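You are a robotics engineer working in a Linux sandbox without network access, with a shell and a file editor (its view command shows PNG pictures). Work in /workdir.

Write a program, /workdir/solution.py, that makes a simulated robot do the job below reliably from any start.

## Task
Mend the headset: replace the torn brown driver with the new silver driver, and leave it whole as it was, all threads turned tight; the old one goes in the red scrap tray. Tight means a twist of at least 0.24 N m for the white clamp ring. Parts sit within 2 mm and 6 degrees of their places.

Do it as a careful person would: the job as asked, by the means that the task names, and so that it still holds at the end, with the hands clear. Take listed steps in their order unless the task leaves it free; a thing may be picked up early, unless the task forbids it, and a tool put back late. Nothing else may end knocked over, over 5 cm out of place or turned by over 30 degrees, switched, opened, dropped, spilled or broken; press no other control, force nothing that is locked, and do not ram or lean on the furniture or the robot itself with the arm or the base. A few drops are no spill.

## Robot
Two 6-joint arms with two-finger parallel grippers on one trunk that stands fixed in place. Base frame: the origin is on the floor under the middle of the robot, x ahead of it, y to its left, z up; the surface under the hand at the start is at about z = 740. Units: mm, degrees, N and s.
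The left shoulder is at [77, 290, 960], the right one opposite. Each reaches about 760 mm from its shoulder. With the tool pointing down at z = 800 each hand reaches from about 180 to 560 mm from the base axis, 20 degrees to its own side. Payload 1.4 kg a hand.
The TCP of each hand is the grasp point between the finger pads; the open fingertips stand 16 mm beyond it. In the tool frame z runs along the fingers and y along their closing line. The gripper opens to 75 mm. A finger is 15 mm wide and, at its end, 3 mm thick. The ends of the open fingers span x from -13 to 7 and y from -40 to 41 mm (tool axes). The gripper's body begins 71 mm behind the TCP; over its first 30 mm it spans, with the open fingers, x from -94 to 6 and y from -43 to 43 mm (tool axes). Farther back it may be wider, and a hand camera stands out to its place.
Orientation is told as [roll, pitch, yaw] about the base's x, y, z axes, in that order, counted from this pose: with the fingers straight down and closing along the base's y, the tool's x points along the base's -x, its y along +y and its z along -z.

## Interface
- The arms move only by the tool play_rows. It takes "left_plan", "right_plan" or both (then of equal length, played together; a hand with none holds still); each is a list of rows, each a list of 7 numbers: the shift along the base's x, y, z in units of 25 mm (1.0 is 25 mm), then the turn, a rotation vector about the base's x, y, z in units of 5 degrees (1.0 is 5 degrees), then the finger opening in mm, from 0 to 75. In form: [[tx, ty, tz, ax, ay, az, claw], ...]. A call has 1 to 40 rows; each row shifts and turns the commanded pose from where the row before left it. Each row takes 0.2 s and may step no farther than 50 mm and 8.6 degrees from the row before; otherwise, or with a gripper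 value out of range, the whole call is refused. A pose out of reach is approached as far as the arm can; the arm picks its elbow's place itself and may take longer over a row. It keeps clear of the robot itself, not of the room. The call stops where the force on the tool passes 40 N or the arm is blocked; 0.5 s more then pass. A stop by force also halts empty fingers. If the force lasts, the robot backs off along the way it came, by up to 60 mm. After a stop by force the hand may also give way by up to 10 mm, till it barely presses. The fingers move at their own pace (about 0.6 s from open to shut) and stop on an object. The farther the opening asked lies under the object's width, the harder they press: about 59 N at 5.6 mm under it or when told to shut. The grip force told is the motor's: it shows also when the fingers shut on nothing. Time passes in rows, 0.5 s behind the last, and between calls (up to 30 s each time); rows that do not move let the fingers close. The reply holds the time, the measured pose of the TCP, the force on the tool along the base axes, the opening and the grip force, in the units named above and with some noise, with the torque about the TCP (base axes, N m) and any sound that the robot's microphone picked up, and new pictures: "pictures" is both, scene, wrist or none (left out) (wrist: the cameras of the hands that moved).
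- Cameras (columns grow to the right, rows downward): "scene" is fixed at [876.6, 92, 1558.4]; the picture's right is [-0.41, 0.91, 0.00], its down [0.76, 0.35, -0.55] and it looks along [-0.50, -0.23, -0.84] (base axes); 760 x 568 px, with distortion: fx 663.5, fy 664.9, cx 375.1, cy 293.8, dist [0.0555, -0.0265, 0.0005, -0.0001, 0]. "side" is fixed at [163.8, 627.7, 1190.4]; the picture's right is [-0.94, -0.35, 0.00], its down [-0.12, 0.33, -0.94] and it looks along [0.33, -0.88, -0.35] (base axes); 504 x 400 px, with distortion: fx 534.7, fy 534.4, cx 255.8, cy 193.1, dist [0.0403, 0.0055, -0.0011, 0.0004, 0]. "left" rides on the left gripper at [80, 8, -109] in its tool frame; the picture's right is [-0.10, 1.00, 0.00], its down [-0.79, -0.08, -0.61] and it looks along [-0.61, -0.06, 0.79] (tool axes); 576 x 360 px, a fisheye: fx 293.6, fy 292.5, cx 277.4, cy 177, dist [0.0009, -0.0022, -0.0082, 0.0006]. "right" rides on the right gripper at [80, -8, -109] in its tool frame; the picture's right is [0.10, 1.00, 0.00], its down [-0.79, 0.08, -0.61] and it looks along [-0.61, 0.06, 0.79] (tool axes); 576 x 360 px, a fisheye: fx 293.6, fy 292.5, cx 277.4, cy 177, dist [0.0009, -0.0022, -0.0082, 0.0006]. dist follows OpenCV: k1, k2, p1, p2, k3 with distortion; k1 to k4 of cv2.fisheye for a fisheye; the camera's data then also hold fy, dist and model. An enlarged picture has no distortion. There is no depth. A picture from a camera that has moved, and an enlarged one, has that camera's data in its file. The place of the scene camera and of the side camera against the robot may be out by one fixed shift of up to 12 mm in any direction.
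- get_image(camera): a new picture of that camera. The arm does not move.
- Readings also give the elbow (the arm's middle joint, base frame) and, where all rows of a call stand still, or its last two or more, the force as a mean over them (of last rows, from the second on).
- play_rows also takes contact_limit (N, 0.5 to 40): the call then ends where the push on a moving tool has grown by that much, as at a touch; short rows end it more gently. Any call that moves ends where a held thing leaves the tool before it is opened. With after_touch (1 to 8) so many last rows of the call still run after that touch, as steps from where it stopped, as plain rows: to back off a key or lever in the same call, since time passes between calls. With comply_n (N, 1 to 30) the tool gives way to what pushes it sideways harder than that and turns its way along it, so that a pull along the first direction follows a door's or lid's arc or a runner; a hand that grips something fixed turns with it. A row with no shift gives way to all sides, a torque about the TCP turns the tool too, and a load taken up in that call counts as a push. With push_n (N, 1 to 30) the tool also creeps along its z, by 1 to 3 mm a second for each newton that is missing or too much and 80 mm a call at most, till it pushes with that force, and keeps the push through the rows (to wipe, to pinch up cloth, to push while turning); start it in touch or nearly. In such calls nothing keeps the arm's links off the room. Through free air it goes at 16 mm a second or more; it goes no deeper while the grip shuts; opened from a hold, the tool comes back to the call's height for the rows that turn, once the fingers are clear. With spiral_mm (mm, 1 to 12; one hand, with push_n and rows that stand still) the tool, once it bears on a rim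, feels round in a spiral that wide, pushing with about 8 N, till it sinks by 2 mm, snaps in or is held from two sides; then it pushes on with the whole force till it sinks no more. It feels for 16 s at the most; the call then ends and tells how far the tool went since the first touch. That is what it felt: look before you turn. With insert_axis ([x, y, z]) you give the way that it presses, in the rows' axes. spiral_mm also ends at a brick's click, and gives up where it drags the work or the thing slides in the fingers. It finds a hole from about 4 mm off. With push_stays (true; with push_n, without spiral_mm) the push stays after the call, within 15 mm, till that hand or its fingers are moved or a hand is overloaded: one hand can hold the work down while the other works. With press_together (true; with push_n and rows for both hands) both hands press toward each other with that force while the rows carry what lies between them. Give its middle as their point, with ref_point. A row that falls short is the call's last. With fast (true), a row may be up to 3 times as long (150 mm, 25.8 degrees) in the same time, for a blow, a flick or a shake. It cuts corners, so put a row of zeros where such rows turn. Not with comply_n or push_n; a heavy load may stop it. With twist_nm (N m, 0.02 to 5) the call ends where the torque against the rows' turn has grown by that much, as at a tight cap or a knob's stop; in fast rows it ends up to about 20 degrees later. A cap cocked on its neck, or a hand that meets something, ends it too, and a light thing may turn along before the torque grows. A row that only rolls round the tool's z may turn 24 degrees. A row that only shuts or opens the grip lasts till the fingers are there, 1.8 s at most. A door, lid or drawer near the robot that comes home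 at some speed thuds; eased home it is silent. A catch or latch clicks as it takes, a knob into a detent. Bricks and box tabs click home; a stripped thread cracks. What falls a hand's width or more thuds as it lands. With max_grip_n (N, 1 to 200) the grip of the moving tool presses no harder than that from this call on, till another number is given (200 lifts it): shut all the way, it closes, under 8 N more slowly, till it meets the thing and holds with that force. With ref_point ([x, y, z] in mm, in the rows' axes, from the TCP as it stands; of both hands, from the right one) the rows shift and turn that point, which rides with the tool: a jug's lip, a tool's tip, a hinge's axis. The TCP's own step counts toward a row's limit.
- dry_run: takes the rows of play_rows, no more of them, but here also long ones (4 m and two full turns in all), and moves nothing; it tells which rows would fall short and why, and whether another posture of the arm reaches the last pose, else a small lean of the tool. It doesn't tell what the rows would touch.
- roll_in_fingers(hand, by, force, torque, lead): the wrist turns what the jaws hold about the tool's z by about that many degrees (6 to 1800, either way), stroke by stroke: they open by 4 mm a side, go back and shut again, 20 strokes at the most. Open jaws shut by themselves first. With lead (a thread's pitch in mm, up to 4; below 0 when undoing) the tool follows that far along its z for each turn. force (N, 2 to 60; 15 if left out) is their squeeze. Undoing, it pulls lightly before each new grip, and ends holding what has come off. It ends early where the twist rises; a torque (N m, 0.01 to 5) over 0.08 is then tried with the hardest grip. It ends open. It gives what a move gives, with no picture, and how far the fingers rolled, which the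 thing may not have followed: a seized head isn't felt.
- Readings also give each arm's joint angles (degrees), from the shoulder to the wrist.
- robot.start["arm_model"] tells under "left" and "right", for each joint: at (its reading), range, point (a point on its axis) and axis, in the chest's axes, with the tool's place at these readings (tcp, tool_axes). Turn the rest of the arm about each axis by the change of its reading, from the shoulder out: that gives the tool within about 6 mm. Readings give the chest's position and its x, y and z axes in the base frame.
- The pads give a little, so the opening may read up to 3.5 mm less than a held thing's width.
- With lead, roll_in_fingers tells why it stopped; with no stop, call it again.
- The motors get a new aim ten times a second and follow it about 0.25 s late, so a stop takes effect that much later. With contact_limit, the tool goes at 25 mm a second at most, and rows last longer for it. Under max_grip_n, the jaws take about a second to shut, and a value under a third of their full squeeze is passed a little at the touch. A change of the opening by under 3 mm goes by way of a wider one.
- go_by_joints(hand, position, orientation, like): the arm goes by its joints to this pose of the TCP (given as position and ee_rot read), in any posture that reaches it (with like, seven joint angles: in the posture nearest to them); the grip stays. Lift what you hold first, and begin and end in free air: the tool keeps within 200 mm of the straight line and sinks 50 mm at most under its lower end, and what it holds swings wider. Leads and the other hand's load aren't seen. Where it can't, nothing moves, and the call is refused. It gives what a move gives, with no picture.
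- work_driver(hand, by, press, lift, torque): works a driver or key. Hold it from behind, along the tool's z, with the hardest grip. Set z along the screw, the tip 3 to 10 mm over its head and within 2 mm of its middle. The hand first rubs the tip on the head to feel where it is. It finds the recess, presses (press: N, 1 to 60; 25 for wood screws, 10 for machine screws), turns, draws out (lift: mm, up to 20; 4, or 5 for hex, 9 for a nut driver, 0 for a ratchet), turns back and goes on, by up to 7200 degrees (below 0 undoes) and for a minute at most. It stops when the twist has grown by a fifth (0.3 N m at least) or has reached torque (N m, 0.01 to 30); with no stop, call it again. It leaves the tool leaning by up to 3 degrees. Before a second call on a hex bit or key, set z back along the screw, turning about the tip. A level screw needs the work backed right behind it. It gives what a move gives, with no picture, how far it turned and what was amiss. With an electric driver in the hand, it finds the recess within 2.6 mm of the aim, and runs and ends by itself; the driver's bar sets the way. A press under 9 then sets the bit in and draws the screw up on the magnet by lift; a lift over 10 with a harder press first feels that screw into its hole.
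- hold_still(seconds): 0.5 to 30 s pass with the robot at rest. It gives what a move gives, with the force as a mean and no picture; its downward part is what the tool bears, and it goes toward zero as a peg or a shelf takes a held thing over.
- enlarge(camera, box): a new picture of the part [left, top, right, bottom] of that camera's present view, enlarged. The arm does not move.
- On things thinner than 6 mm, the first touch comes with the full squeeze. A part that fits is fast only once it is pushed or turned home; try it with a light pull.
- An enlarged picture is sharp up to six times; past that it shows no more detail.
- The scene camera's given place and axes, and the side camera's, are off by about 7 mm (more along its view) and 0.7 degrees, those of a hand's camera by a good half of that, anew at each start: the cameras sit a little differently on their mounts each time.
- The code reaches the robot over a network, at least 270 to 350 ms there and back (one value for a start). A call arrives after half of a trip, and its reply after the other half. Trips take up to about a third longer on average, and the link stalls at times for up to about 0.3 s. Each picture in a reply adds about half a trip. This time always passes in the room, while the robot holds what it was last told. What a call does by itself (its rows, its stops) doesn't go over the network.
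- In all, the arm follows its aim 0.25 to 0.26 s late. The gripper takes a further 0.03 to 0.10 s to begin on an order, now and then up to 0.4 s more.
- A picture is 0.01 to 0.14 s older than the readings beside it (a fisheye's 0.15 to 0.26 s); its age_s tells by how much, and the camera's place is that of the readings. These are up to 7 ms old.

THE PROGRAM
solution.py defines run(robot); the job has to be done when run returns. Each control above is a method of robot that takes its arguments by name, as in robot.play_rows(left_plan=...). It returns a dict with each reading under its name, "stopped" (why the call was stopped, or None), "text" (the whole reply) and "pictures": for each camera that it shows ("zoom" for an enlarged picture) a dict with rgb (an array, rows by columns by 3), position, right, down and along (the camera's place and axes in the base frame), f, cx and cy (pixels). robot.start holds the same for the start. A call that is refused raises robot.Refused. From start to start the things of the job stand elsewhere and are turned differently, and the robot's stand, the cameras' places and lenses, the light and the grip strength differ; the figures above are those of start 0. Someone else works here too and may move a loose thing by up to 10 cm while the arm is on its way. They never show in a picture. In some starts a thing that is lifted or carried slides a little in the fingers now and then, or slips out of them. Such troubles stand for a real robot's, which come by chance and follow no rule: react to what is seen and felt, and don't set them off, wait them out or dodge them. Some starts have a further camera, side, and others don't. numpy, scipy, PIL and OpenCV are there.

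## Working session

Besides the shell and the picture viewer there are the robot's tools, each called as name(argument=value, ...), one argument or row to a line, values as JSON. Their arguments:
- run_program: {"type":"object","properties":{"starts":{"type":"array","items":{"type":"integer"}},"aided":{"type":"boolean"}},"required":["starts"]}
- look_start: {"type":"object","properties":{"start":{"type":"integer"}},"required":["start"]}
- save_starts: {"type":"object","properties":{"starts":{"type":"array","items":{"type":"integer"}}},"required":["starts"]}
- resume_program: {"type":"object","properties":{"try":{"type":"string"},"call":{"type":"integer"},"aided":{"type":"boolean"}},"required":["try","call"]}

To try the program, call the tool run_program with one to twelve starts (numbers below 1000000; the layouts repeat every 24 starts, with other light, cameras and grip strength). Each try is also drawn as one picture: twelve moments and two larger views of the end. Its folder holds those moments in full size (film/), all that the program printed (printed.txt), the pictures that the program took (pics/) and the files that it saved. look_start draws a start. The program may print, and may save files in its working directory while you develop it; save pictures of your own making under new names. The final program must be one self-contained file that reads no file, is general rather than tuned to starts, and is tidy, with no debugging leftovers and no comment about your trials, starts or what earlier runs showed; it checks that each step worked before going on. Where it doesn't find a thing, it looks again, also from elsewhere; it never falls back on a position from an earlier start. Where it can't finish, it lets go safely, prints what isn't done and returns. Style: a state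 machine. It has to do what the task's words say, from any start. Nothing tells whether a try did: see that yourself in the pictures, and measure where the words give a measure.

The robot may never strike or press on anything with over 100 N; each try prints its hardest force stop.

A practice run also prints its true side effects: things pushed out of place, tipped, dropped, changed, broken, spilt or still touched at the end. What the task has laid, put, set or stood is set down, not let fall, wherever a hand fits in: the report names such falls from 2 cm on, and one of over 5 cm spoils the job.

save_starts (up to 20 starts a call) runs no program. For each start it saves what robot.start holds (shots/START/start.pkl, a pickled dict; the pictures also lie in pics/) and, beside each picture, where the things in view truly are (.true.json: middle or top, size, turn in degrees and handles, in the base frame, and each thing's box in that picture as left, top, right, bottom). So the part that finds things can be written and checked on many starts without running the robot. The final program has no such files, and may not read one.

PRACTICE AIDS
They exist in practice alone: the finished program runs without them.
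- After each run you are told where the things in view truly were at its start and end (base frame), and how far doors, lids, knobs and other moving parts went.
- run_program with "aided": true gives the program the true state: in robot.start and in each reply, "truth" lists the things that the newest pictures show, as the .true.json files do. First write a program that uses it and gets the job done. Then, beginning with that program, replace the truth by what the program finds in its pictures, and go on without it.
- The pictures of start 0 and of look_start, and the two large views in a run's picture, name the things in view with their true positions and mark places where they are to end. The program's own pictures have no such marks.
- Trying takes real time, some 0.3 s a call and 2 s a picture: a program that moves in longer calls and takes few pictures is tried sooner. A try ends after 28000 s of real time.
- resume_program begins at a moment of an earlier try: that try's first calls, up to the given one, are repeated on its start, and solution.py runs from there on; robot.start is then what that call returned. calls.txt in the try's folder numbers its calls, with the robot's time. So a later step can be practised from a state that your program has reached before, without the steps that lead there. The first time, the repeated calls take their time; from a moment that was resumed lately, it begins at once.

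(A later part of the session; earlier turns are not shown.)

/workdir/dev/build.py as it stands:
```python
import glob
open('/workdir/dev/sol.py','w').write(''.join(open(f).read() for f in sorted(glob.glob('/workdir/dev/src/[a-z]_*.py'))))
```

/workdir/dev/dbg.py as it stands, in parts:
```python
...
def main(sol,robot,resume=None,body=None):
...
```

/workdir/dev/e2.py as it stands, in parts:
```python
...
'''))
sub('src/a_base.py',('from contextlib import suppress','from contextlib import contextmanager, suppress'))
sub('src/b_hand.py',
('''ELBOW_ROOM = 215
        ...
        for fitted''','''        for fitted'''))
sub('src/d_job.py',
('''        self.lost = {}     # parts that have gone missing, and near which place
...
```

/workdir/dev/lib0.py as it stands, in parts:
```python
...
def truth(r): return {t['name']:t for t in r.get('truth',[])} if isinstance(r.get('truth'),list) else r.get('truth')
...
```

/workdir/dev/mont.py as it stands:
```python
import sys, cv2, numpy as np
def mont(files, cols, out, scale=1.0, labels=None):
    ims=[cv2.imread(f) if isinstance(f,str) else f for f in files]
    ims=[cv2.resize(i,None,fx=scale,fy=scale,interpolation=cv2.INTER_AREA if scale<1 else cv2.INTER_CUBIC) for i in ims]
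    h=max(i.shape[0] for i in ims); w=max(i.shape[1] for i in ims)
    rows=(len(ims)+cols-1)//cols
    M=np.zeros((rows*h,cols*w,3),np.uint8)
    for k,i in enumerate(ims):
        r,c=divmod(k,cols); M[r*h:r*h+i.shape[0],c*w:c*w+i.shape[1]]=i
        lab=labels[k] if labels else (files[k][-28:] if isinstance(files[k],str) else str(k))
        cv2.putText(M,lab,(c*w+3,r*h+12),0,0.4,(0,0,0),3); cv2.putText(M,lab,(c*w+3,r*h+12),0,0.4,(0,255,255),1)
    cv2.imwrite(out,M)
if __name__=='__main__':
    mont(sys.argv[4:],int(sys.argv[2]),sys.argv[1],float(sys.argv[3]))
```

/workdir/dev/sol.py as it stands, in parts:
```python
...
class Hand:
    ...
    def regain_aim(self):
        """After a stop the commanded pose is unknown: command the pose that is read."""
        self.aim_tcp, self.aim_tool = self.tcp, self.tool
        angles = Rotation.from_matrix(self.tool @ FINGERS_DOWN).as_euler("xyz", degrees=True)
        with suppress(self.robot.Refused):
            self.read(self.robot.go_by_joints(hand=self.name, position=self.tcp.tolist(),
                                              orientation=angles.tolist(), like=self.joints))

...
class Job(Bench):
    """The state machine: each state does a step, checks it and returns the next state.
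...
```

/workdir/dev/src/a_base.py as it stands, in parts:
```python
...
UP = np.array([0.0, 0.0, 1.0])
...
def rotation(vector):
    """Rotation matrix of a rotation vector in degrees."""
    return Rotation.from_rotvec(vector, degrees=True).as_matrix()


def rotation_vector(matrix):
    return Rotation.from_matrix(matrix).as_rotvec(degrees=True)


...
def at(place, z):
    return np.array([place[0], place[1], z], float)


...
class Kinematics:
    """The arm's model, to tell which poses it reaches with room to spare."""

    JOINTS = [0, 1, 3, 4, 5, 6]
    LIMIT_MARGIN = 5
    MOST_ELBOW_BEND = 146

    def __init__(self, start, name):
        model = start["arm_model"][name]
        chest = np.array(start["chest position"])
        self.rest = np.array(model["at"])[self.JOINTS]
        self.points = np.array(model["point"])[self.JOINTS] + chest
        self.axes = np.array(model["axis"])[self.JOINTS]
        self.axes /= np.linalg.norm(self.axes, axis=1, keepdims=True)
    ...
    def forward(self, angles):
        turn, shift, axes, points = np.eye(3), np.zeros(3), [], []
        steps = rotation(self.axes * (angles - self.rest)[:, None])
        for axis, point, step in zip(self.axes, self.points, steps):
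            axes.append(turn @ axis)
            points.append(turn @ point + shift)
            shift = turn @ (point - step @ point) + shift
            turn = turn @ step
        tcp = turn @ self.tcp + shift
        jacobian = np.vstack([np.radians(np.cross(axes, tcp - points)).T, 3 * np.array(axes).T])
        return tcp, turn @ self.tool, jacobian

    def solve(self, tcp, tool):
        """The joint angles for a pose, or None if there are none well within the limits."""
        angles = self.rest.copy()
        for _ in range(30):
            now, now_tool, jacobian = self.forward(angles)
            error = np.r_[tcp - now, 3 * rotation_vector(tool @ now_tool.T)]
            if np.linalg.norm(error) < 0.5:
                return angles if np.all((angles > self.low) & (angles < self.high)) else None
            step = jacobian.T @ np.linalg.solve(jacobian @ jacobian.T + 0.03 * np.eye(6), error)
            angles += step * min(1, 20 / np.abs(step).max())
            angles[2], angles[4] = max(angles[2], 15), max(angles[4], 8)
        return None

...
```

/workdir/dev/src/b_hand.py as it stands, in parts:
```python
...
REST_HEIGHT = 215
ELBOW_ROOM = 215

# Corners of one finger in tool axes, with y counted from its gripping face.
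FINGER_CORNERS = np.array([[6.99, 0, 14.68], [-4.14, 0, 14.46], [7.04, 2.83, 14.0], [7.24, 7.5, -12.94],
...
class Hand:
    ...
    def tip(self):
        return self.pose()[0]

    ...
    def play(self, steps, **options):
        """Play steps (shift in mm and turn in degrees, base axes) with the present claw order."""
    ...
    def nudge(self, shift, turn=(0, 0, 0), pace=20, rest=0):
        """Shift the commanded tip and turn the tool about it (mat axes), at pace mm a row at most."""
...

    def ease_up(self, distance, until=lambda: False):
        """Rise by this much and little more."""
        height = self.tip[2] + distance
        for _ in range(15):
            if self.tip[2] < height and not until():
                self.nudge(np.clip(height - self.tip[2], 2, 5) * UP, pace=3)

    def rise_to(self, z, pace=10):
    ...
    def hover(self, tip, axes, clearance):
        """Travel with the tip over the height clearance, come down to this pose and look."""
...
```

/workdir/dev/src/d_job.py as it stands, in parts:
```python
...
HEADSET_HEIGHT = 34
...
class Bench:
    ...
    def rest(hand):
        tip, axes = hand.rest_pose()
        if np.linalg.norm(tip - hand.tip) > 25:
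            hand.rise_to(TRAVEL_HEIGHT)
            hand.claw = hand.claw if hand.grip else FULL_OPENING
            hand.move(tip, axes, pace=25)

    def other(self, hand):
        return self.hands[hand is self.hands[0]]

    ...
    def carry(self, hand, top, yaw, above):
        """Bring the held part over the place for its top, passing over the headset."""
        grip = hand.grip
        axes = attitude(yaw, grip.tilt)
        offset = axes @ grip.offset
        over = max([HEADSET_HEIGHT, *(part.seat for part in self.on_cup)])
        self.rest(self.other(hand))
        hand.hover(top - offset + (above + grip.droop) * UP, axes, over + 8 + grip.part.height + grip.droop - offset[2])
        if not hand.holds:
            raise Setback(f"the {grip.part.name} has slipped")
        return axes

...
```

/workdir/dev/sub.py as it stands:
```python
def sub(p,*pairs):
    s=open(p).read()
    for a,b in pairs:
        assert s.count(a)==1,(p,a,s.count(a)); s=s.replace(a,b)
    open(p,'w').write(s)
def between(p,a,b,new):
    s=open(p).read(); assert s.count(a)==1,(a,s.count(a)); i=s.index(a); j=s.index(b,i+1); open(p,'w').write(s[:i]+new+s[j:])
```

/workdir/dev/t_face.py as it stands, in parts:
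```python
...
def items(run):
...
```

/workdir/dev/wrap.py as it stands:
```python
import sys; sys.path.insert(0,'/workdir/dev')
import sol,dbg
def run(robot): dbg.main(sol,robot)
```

```bash
cd /workdir/dev; python3 - <<'E'
from sub import *
sub('src/b_hand.py',
("ELBOW_ROOM = 215\n","ELBOW_ROOM = 215\nRISING_LAG = np.array([0.5, 0.42])   # degrees by which shoulder and elbow trail their command on the way up\n"),
('''    def ease_up(self, distance, until=lambda: False):
        """Rise by this much and little more."""
        height = self.tip[2] + distance
        for _ in range(15):
            if self.tip[2] < height and not until():
                self.nudge(np.clip(height - self.tip[2], 2, 5) * UP, pace=3)
''','''    def take_up_slack(self):
        """Lead shoulder and elbow through their friction, or a lift would begin with a swing of the wrist alone."""
        jacobian = self.kinematics.forward(np.array(self.joints)[Kinematics.JOINTS])[2]
        lag = np.r_[self.tcp - self.aim_tcp, rotation_vector(self.tool @ self.aim_tool.T)]
        lags = np.linalg.pinv(jacobian) @ (Kinematics.WEIGHTS * lag)
        step = jacobian[:, 1:3] @ np.clip(lags[1:3] - RISING_LAG, -2, 0) / Kinematics.WEIGHTS
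        self.aim_tcp, self.aim_tool = self.aim_tcp + step[:3], rotation(step[3:]) @ self.aim_tool
        self.play([step])

    def ease_up(self, distance, until=lambda: False):
        """Rise straight by this much and little more, at first in short steps."""
        start = self.tip
        self.take_up_slack()
        for _ in range(16):
            risen = self.tip[2] - start[2]
            if risen < distance and not until():
                step = np.clip(distance - risen, 2, max(3, 0.5 * risen))
                self.nudge(at(np.clip(0.5 * (start - self.tip), -2, 2), step), pace=6)
'''))
sub('src/a_base.py',
("    LIMIT_MARGIN = 5\n","    WEIGHTS = np.array([1, 1, 1, 3, 3, 3])   # of a pose's millimetres and degrees\n    LIMIT_MARGIN = 5\n"),
("jacobian = np.vstack([np.radians(np.cross(axes, tcp - points)).T, 3 * np.array(axes).T])","jacobian = (self.WEIGHTS * np.c_[np.radians(np.cross(axes, tcp - points)), axes]).T"),
("error = np.r_[tcp - now, 3 * rotation_vector(tool @ now_tool.T)]","error = self.WEIGHTS * np.r_[tcp - now, rotation_vector(tool @ now_tool.T)]"))
sub('src/d_job.py',
('''        over = max([HEADSET_HEIGHT, *(part.seat for part in self.on_cup)])
        self.rest(self.other(hand))
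        hand.hover(top - offset + (above + grip.droop) * UP, axes, over + 8 + grip.part.height + grip.droop - offset[2])
''','''        over = max([HEADSET_HEIGHT, *(part.seat for part in self.on_cup)])
        clearance = over + 8 + grip.part.height + grip.droop - offset[2]
        self.rest(self.other(hand))
        hand.ease_up(clearance + 4 - hand.tip[2])
        hand.hover(top - offset + (above + grip.droop) * UP, axes, clearance)
'''))
E
python3 build.py; sed -n 480,520p ../runs/055_start118/calls.txt | tr '\n' ';'; cat ../runs/055_start118/printed.txt; cat stress.py
```

```text
480 718.4 s play_rows;481 719.5 s play_rows;482 720.5 s play_rows;483 721.5 s play_rows;484 722.6 s play_rows;485 723.7 s play_rows;486 724.7 s play_rows;487 725.9 s play_rows;488 727.0 s play_rows;489 728.9 s play_rows;490 731.0 s play_rows;491 732.2 s play_rows;492 733.9 s play_rows;493 736.8 s play_rows;494 738.5 s play_rows;495 739.6 s play_rows;496 740.6 s enlarge;497 742.1 s play_rows;498 744.0 s play_rows;499 746.6 s play_rows;500 748.1 s play_rows;501 752.4 s play_rows;502 753.5 s play_rows;503 754.7 s play_rows;504 770.2 s enlarge;505 772.7 s enlarge;506 786.1 s enlarge;507 789.3 s enlarge;508 792.8 s play_rows;509 810.9 s enlarge;510 813.1 s enlarge;511 831.0 s enlarge;512 833.4 s enlarge;513 839.0 s play_rows;514 840.1 s play_rows;515 858.5 s enlarge;516 863.2 s enlarge;517 885.8 s enlarge;518 889.1 s enlarge;519 894.0 s play_rows;520 895.7 s play_rows;get bearings
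loosen pad
take pad off
unscrew ring
take ring off
take grille off
  setback: the grille is not seen on the cup
recover
  setback: the grille is not where it seemed to be
recover
  setback: the grille is not where it seemed to be
recover
  setback: the grille is not where it seemed to be
recover
  setback: the grille is not where it seemed to be
recover
  setback: the grille is not where it seemed to be
recover
  setback: the grille is not where it seemed to be
recover
  setback: the grille has moved in the fingers
recover
  setback: the grille has moved in the fingers
recover
  setback: the grille has moved in the fingers
recover
  setback: the grille has moved in the fingers
Giving up at: recover
Not done: take the torn driver out; put the torn driver in the tray; fit the new driver; fit the grille; tighten the clamp ring; fit the ear pad
import sys; sys.path.insert(0,'/workdir/dev')
import sol,dbg
dbg.inject(sol,0.25)
def run(robot): dbg.main(sol,robot)
```

```bash
cd /workdir; cat > dev/heap.py <<'E'
import sys; sys.path.insert(0,'/workdir/dev')
import sol,dbg
def body(job):
    for h in job.hands: h.regain_aim()
    job.TRIES=4
    job.get_bearings=job.take_grille_off
    def fit_new_driver(): return None
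    job.fit_new_driver=fit_new_driver
    job.run()
    for k,v in job.robot.truth.items(): print('    TRUTH',k,v[0],{a:b for a,b in v[1].items() if a not in ('box','handles')})
def run(robot): dbg.main(sol,robot,resume=('056_start118',491),body=body)
E
cp dev/heap.py solution.py
```

```text
(no output)
```

resume_program(
  try="055_start118",
  call=492,
)

```text
start 118: the program crashed; ended at 726 s after 2 calls; force stops 0; side effects: none; picture: runs/060_start118/film.png
truly, at the start (base frame, mm): new silver driver middle [626.0, -185.0, 760.0], turned 85.0 degrees; copper grille middle [547.0, 95.0, 789.0], turned -90.0 degrees; white clamp ring middle [547.0, 95.0, 787.0], turned -90.0 degrees; grey ear pad middle [547.0, 95.0, 793.0], turned -90.0 degrees; torn brown driver middle [547.0, 95.0, 783.0], turned -90.0 degrees; scrap top [445.0, -215.0, 756.0], turned -90.0 degrees; red scrap tray middle [445.0, -215.0, 763.0], turned -90.0 degrees; one-ear headset middle [487.0, 97.0, 768.0], turned -90.0 degrees; teal work board middle [485.0, 65.0, 756.0], turned -90.0 degrees
truly, at the end (base frame, mm): new silver driver middle [626.0, -185.0, 760.0], turned 85.0 degrees; copper grille middle [483.0, 151.0, 770.0], turned -135.0 degrees; white clamp ring middle [406.0, 164.0, 760.0], turned 6.0 degrees; grey ear pad middle [416.0, 301.0, 767.0], turned -67.0 degrees; torn brown driver middle [465.0, 174.0, 770.0], turned -106.0 degrees; scrap top [445.0, -215.0, 756.0], turned -90.0 degrees; one-ear headset middle [488.0, 98.0, 768.0], turned -89.0 degrees; teal work board middle [485.0, 65.0, 756.0], turned -90.0 degrees; red scrap tray middle [445.0, -215.0, 763.0], turned -90.0 degrees; headset leaflet middle [823.0,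 39.0, 873.0], turned -78.0 degrees
take grille off
Traceback (most recent call last):
  File "solution.py", line 11, in run
    def run(robot): dbg.main(sol,robot,resume=('056_start118',491),body=body)
                    ~~~~~~~~^^^^^^^^^^^^^^^^^^^^^^^^^^^^^^^^^^^^^^^^^^^^^^^^^
  File "/workdir/dev/dbg.py", line 110, in main
    if body: body(job)
             ~~~~^^^^^
  File "solution.py", line 9, in body
    job.run()
    ~~~~~~~^^
  File "/workdir/dev/sol.py", line 1930, in run
    state = state()
  File "/workdir/dev/dbg.py", line 99, in g
    save_job(sol,s,f'job_{s.robot.n:04d}_{name}.pk'); print(f'    == {name} at call {s.robot.n}, t={s.robot.last.get("t")}, real {time.strftime("%H:%M:%S")}'); return f(s)
    ~~~~~~~~^^^^^^^^^^^^^^^^^^^^^^^^^^^^^^^^^^^^^^^^
  File "/workdir/dev/dbg.py", line 84, in save_job
    P(open(f,'wb')).dump(job)
    ~~~~~~~~~~~~~~~~~~~~^^^^^
AttributeError: Can't get local object 'body.<locals>.fit_new_driver'
```

```bash
cd /workdir; cp dev/sol_055.py solution.py; cut -c1-200 runs/060_start118/log.txt | sed 's/^ *//; s/  */ /g' | head -120
```

```text
take grille off
```

```bash
cd /workdir; cat > dev/heap.py <<'E'
import sys; sys.path.insert(0,'/workdir/dev')
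import sol,dbg
def body(job):
    for h in job.hands: h.regain_aim()
    job.TRIES=4
    job.get_bearings=job.take_grille_off
    def fit_new_driver(s): return None
    sol.Job.fit_new_driver=fit_new_driver
    job.run()
def run(robot): dbg.main(sol,robot,resume=('056_start118',491),body=body)
E
cp dev/heap.py solution.py
```

```text
(no output)
```

resume_program(
  try="055_start118",
  call=492,
)

```text
start 118: the program ran to its end; ended at 1468 s after 230 calls; force stops 0; side effects: none; picture: runs/061_start118/film.png
truly, at the start (base frame, mm): new silver driver middle [626.0, -185.0, 760.0], turned 85.0 degrees; copper grille middle [547.0, 95.0, 789.0], turned -90.0 degrees; white clamp ring middle [547.0, 95.0, 787.0], turned -90.0 degrees; grey ear pad middle [547.0, 95.0, 793.0], turned -90.0 degrees; torn brown driver middle [547.0, 95.0, 783.0], turned -90.0 degrees; scrap top [445.0, -215.0, 756.0], turned -90.0 degrees; red scrap tray middle [445.0, -215.0, 763.0], turned -90.0 degrees; one-ear headset middle [487.0, 97.0, 768.0], turned -90.0 degrees; teal work board middle [485.0, 65.0, 756.0], turned -90.0 degrees
truly, at the end (base frame, mm): new silver driver middle [626.0, -185.0, 760.0], turned 85.0 degrees; copper grille middle [483.0, 151.0, 770.0], turned -135.0 degrees; white clamp ring middle [406.0, 164.0, 760.0], turned 6.0 degrees; grey ear pad middle [416.0, 301.0, 767.0], turned -67.0 degrees; torn brown driver middle [465.0, 174.0, 770.0], turned -106.0 degrees; scrap top [445.0, -215.0, 756.0], turned -90.0 degrees; red scrap tray middle [445.0, -215.0, 763.0], turned -90.0 degrees; one-ear headset middle [488.0, 98.0, 768.0], turned -89.0 degrees; teal work board middle [485.0, 65.0, 756.0],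 turned -90.0 degrees
take grille off
  setback: the grille is not seen on the cup
recover
  setback: the left arm was stopped: stopped in row 17 (left hand): the arm was blocked; the commanded pose is now the measured one
recover
  setback: the grille is not to be seen
recover
  setback: the grille is not to be seen
recover
  setback: the grille is not to be seen
Giving up at: recover
Not done: take the torn driver out; put the torn driver in the tray; fit the new driver; fit the grille; tighten the clamp ring; fit the ear pad
```

```bash
cd /workdir; cp dev/sol_055.py solution.py; cut -c1-200 runs/061_start118/log.txt | sed 's/^ *//; s/  */ /g' | grep -v None | head -70
```

```text
take grille off
== take_grille_off at call 493, t=726.0, real 13:26:24
[496] look l tip=[64.3 32.8 64. ] rpy=[ -0.2 -20.3 -22.3] jump=[-1. 1.3 -1.6] n=[280] w=58.3
cup [62.6 32.1 0.2]
setback: the grille is not seen on the cup
recover
[503] STOPPED stopped in row 17 (left hand): the arm was blocked; the commanded pose is now the measured one
TEXT t: 746.0 | left_position: [278.6, 371.0, 967.4] | left_ee_rot: [-4.0, -5.9, -12.3] | left_force: [-0.8, -1.4, -3.0] | left_wrist_torque: [-0.01, -0.02, -0.01] | left_gripper_width: 75.4 | lef
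setback: the left arm was stopped: stopped in row 17 (left hand): the arm was blocked; the commanded pose is now the measured one
recover
== recover at call 504, t=747.1, real 13:26:34
[506] look l tip=[-198.2 316. 212. ] rpy=[ -0.3 -12.1 -10.1] jump=[ 1.8 -2.5 0.5] n=[368, 371] w=75.4
[513] look r tip=[-181. -340.9 216.3] rpy=[ -0.6 -12.6 40.5] jump=[-0.3 -0.7 -0.2] n=[277, 275] w=75.0
[519] look l tip=[-61.4 73.6 141.8] rpy=[ 0.7 -12.1 -24.6] jump=[ 1.6 4. -0.3] n=[470, 467] w=75.4
[527] look l tip=[-31.7 167.6 143.6] rpy=[ 0.1 -11.9 -10.1] jump=[ 0.7 -1.5 1.3] n=[483, 497] w=75.4
[533] look l tip=[-135.6 48.9 136.6] rpy=[ 0.2 -11.3 -33. ] jump=[-0.9 1.1 -1.7] n=[431, 393] w=75.4
[537] look l tip=[-146.1 168.8 139.6] rpy=[ -0.1 -11.9 -13.3] jump=[ 1.1 -1.4 0.8] n=[403, 80] w=75.4
[544] look r tip=[ -60.2 -210.2 144. ] rpy=[ 0.5 -11.5 22.3] jump=[-1.8 -0.1 0.8] n=[478, 496] w=75.0
[550] look r tip=[-137.9 -196.8 138.2] rpy=[ 0.1 -11.4 29.6] jump=[-0.4 -0.9 -0.7] n=[367, 365] w=75.0
[557] look l tip=[-29.5 287.6 142.7] rpy=[ -0.7 -11.5 7.2] jump=[0.2 1.2 0.5] n=[280, 142] w=75.4
[561] look l tip=[-144.3 281. 140.5] rpy=[ -0.3 -11.5 9.3] jump=[ 1.5 -1.7 -0.2] n=[259, 199] w=75.4
[566] look r tip=[ -30.2 -314.6 142.5] rpy=[ 0.8 -11.9 7.2] jump=[2.1 2.5 0.7] n=[409, 407] w=75.0
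[572] look r tip=[-149.7 -315.4 138.2] rpy=[ 0.5 -11.8 9.5] jump=[ 0.5 -1.4 -0.9] n=[316, 317] w=75.0
setback: the grille is not to be seen
recover
[578] look l tip=[-198.8 317.2 214.2] rpy=[ -0.6 -11.8 -9.7] jump=[-0.7 -1.8 0.1] n=[382, 388] w=75.4
[578] relook x2
[586] look r tip=[-188.5 -342.4 212. ] rpy=[ -0.7 -11.4 35.8] jump=[-0.2 -0.6 -0.1] n=[271, 269] w=75.0
[592] look l tip=[-62.2 74. 140.5] rpy=[ 0.6 -11.8 -24.4] jump=[ 1.1 3.6 -0.3] n=[473, 469] w=75.4
[598] look l tip=[-29.7 168.7 143.3] rpy=[ 0.2 -12.2 -9.9] jump=[ 0.9 -1.9 0.7] n=[467, 471] w=75.4
[604] look l tip=[-132.7 54.3 137.6] rpy=[ 0.3 -10.9 -32.6] jump=[-0.5 2. -1.2] n=[413, 63] w=75.4
[610] look l tip=[-145.3 169.6 140.1] rpy=[ -0.1 -11.8 -13.6] jump=[ 0.7 -1.7 0.8] n=[405, 301] w=75.4
[617] look r tip=[ -61.1 -213.5 142.7] rpy=[ 0.6 -11.2 22.3] jump=[-1.8 -0.2 0.9] n=[479, 478] w=75.0
[623] look r tip=[-138.2 -198.7 137.8] rpy=[ 0.1 -11.6 29.6] jump=[-0.3 -1.2 -0.8] n=[367, 363] w=75.0
[630] look l tip=[-29.1 286.6 142.1] rpy=[ -0.9 -11.6 7.5] jump=[0.7 1.4 0.2] n=[271, 103] w=75.4
[634] look l tip=[-146. 281.2 142.4] rpy=[ -0.6 -11.6 9.6] jump=[ 1.3 -1.6 -0.4] n=[263, 206] w=75.4
[639] look r tip=[ -32.5 -314.7 144.2] rpy=[ 0.6 -11.7 7. ] jump=[1.3 2.6 1.1] n=[403, 408] w=75.0
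[645] look r tip=[-148. -316.1 138.6] rpy=[ 0.5 -11.5 9.3] jump=[ 0.6 -1.3 -1. ] n=[334, 334] w=75.0
setback: the grille is not to be seen
recover
[651] look l tip=[-201.4 316.2 213.9] rpy=[ -0.3 -11.6 -9.7] jump=[-0.8 -2.3 0.2] n=[390, 383] w=75.4
[651] relook x2
[657] look r tip=[-188.1 -342.5 210.3] rpy=[ -0.4 -11.4 35.3] jump=[ 0.1 -0.3 -0.8] n=[250, 251] w=75.0
[663] look l tip=[-61.7 76.3 142.3] rpy=[ 0.5 -11.7 -24.5] jump=[ 1. 3.8 -0.4] n=[468, 463] w=75.4
[669] look l tip=[-28.8 170. 144.4] rpy=[ -0. -12.1 -9.9] jump=[ 0.7 -1.6 1. ] n=[477, 473] w=75.4
[675] look l tip=[-134.4 50.9 138.4] rpy=[ -0.1 -11.2 -32.5] jump=[-0.6 1.5 -1.6] n=[445, 395] w=75.4
[681] look l tip=[-142.8 168.8 141.2] rpy=[ -0.3 -11.6 -13.5] jump=[ 0.9 -1.2 1.1] n=[402, 96] w=75.4
[688] look r tip=[ -61. -214.3 141.7] rpy=[ 0.6 -11.4 21.8] jump=[-2. -0.4 1.1] n=[470, 473] w=75.0
[694] look r tip=[-135.5 -197.1 136.5] rpy=[ 0.3 -11.2 29.5] jump=[-0.4 -1.3 -0.5] n=[369, 366] w=75.0
[701] look l tip=[-28.1 287.6 145.6] rpy=[ -1. -11.4 7.4] jump=[1. 1. 0.6] n=[274, 143] w=75.4
[705] look l tip=[-145.2 282.8 139.4] rpy=[ -0.6 -11.5 9.8] jump=[ 1. -1.4 -0.5] n=[275, 211] w=75.4
[710] look r tip=[ -30.2 -314.1 141.2] rpy=[ 1. -12.4 7. ] jump=[1.9 2.2 0.7] n=[392, 388] w=75.0
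[716] look r tip=[-148.3 -318.7 137.9] rpy=[ 0.4 -11.8 9.1] jump=[ 0.5 -1. -1.1] n=[346, 342] w=75.0
setback: the grille is not to be seen
Giving up at: recover
Not done: take the torn driver out; put the torn driver in the tray; fit the new driver; fit the grille; tighten the clamp ring; fit the ear pad
```

```bash
cd /workdir/dev; grep TEXT ../runs/061_start118/log.txt | cut -c1-1200; cat vm.py; ls ../runs/061_start118/v05[12]*; python3 vm.py 3 1 061_start118/v0519w 061_start118/v0527w 061_start118/v0533w 061_start118/v0520z 061_start118/v0528z 061_start118/v0507z
```

```text
    TEXT t: 746.0 | left_position: [278.6, 371.0, 967.4] | left_ee_rot: [-4.0, -5.9, -12.3] | left_force: [-0.8, -1.4, -3.0] | left_wrist_torque: [-0.01, -0.02, -0.01] | left_gripper_width: 75.4 | left_finger_force: 0.0 | left_joint angles: [-17.2, -3.8, 0.0, 110.4, 70.2, 83.7, -29.5] | left_elbow: [64.0, 300.7, 1222.2] | right_position: [303.9, -274.7, 986.4] | right_ee_rot: [-0.9, -15.3, 40.6] | right_force: [0.4, 0.1, -0.3] | right_wrist_torque: [-0.01, -0.02, -0.02] | right_gripper_width: 75.0 | right_finger_force: 0.0 | right_joint angles: [6.2, -10.2, 0.0, 111.5, 65.4, 82.1, -33.4] | right_elbow: [33.1, -303.0, 1220.0] | left joints allow a turn about the tool's z of: [90.0, -160.0] | chest position: [0.0, -0.0, 959.9] | chest axes: [[1.0, 0.0, 0.0], [0.0, 1.0, 0.0], [0.0, 0.0, 1.0]] | stops so far: 1 | stopped in row 17 (left hand): the arm was blocked; the commanded pose is now the measured one
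import sys,glob,pickle,cv2
from mont import mont
fs=[f for a in sys.argv[3:] for f in sorted(glob.glob('/workdir/runs/'+a+'.pkl'))]
mont([cv2.imdecode(pickle.load(open(f,'rb'))['png'],1) for f in fs],int(sys.argv[1]),'/workdir/dev/m.png',float(sys.argv[2]),[f[14:-4].replace('_start','s') for f in fs])
../runs/061_start118/v0510z.pkl
../runs/061_start118/v0511z.pkl
../runs/061_start118/v0512z.pkl
../runs/061_start118/v0513w.pkl
../runs/061_start118/v0514z.pkl
../runs/061_start118/v0515z.pkl
../runs/061_start118/v0516z.pkl
../runs/061_start118/v0517z.pkl
../runs/061_start118/v0519w.pkl
../runs/061_start118/v0520z.pkl
../runs/061_start118/v0521z.pkl
../runs/061_start118/v0522z.pkl
../runs/061_start118/v0523z.pkl
../runs/061_start118/v0524z.pkl
../runs/061_start118/v0525z.pkl
../runs/061_start118/v0527w.pkl
../runs/061_start118/v0528z.pkl
../runs/061_start118/v0529z.pkl
```

View /workdir/dev/m.png

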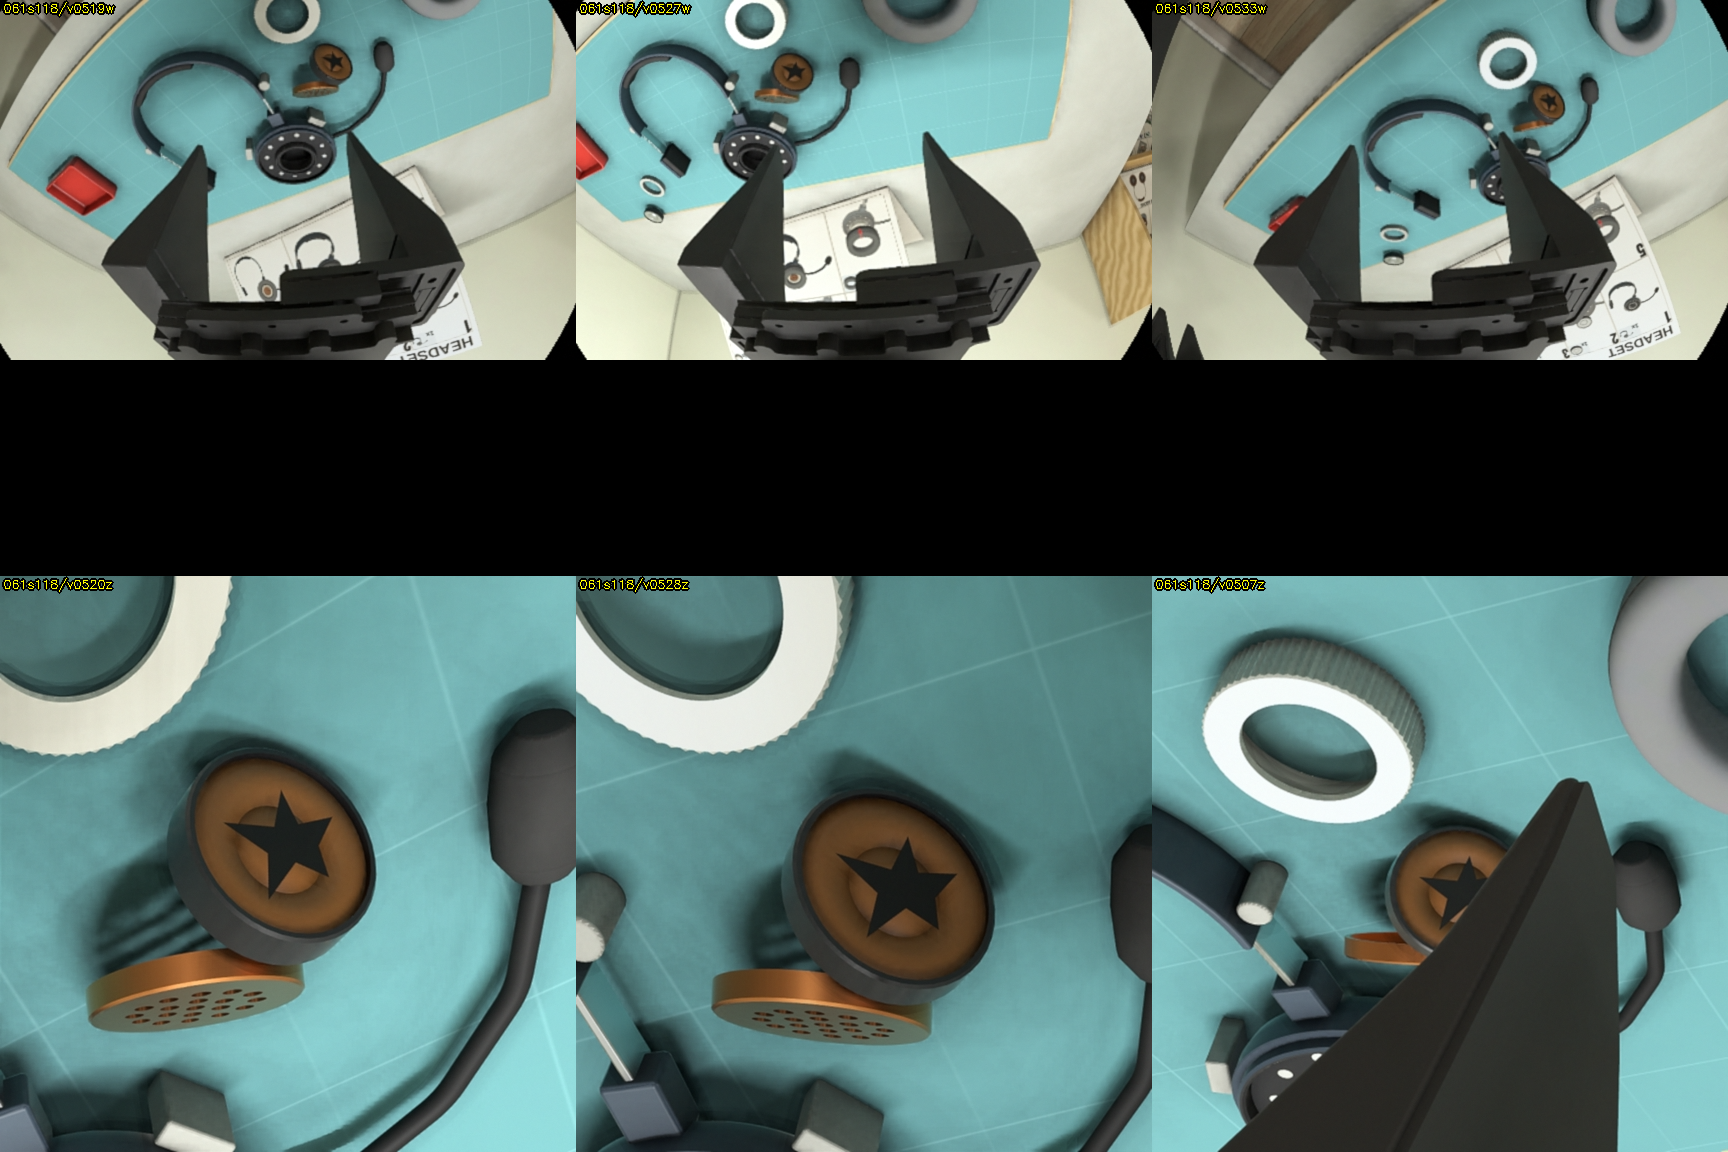

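```bash
cd /workdir/runs; grep -H STOPPED 0[3-6]*/log.txt 2>/dev/null | cut -c1-170 | tail -20; grep -l "was stopped" 055*/printed.txt; cp ../dev/wrap.py ../solution.py; cp -r ../dev/src ../dev/src_062
```

```text
037_start0/log.txt:    [277] STOPPED stopped in row 4 (left hand): the held thing left the tool; the commanded pose is now the measured one
040_start26/log.txt:    [278] STOPPED stopped in row 14 (left hand): the held thing left the tool; the commanded pose is now the measured one
040_start26/log.txt:    [300] STOPPED stopped in row 18 (left hand): the held thing left the tool; the commanded pose is now the measured one
040_start26/log.txt:    [322] STOPPED stopped in row 17 (left hand): the held thing left the tool; the commanded pose is now the measured one
040_start26/log.txt:    [344] STOPPED stopped in row 17 (left hand): the held thing left the tool; the commanded pose is now the measured one
040_start27/log.txt:    [263] STOPPED stopped in row 15 (left hand): the held thing left the tool; the commanded pose is now the measured one
040_start27/log.txt:    [287] STOPPED stopped in row 15 (left hand): the held thing left the tool; the commanded pose is now the measured one
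040_start27/log.txt:    [308] STOPPED stopped in row 16 (left hand): the held thing left the tool; the commanded pose is now the measured one
040_start29/log.txt:    [353] STOPPED stopped in row 14 (left hand): the held thing left the tool; the commanded pose is now the measured one
040_start29/log.txt:    [377] STOPPED stopped in row 17 (left hand): the held thing left the tool; the commanded pose is now the measured one
040_start40/log.txt:    [16] STOPPED stopped in row 2 (left hand): the arm was blocked; the commanded pose is now the measured one
040_start40/log.txt:    [24] STOPPED stopped in row 15 (left hand): the arm was blocked; the commanded pose is now the measured one
043_start31/log.txt:    [701] STOPPED stopped in row 8 (left hand): the held thing left the tool; the commanded pose is now the measured one
043_start32/log.txt:    [72] STOPPED stopped in row 8 (left hand): the held thing left the tool; the commanded pose is now the measured one
052_start91/log.txt:    [862] STOPPED stopped in row 6 (left hand): the held thing left the tool; the commanded pose is now the measured one
061_start118/log.txt:    [503] STOPPED stopped in row 17 (left hand): the arm was blocked; the commanded pose is now the measured one
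```

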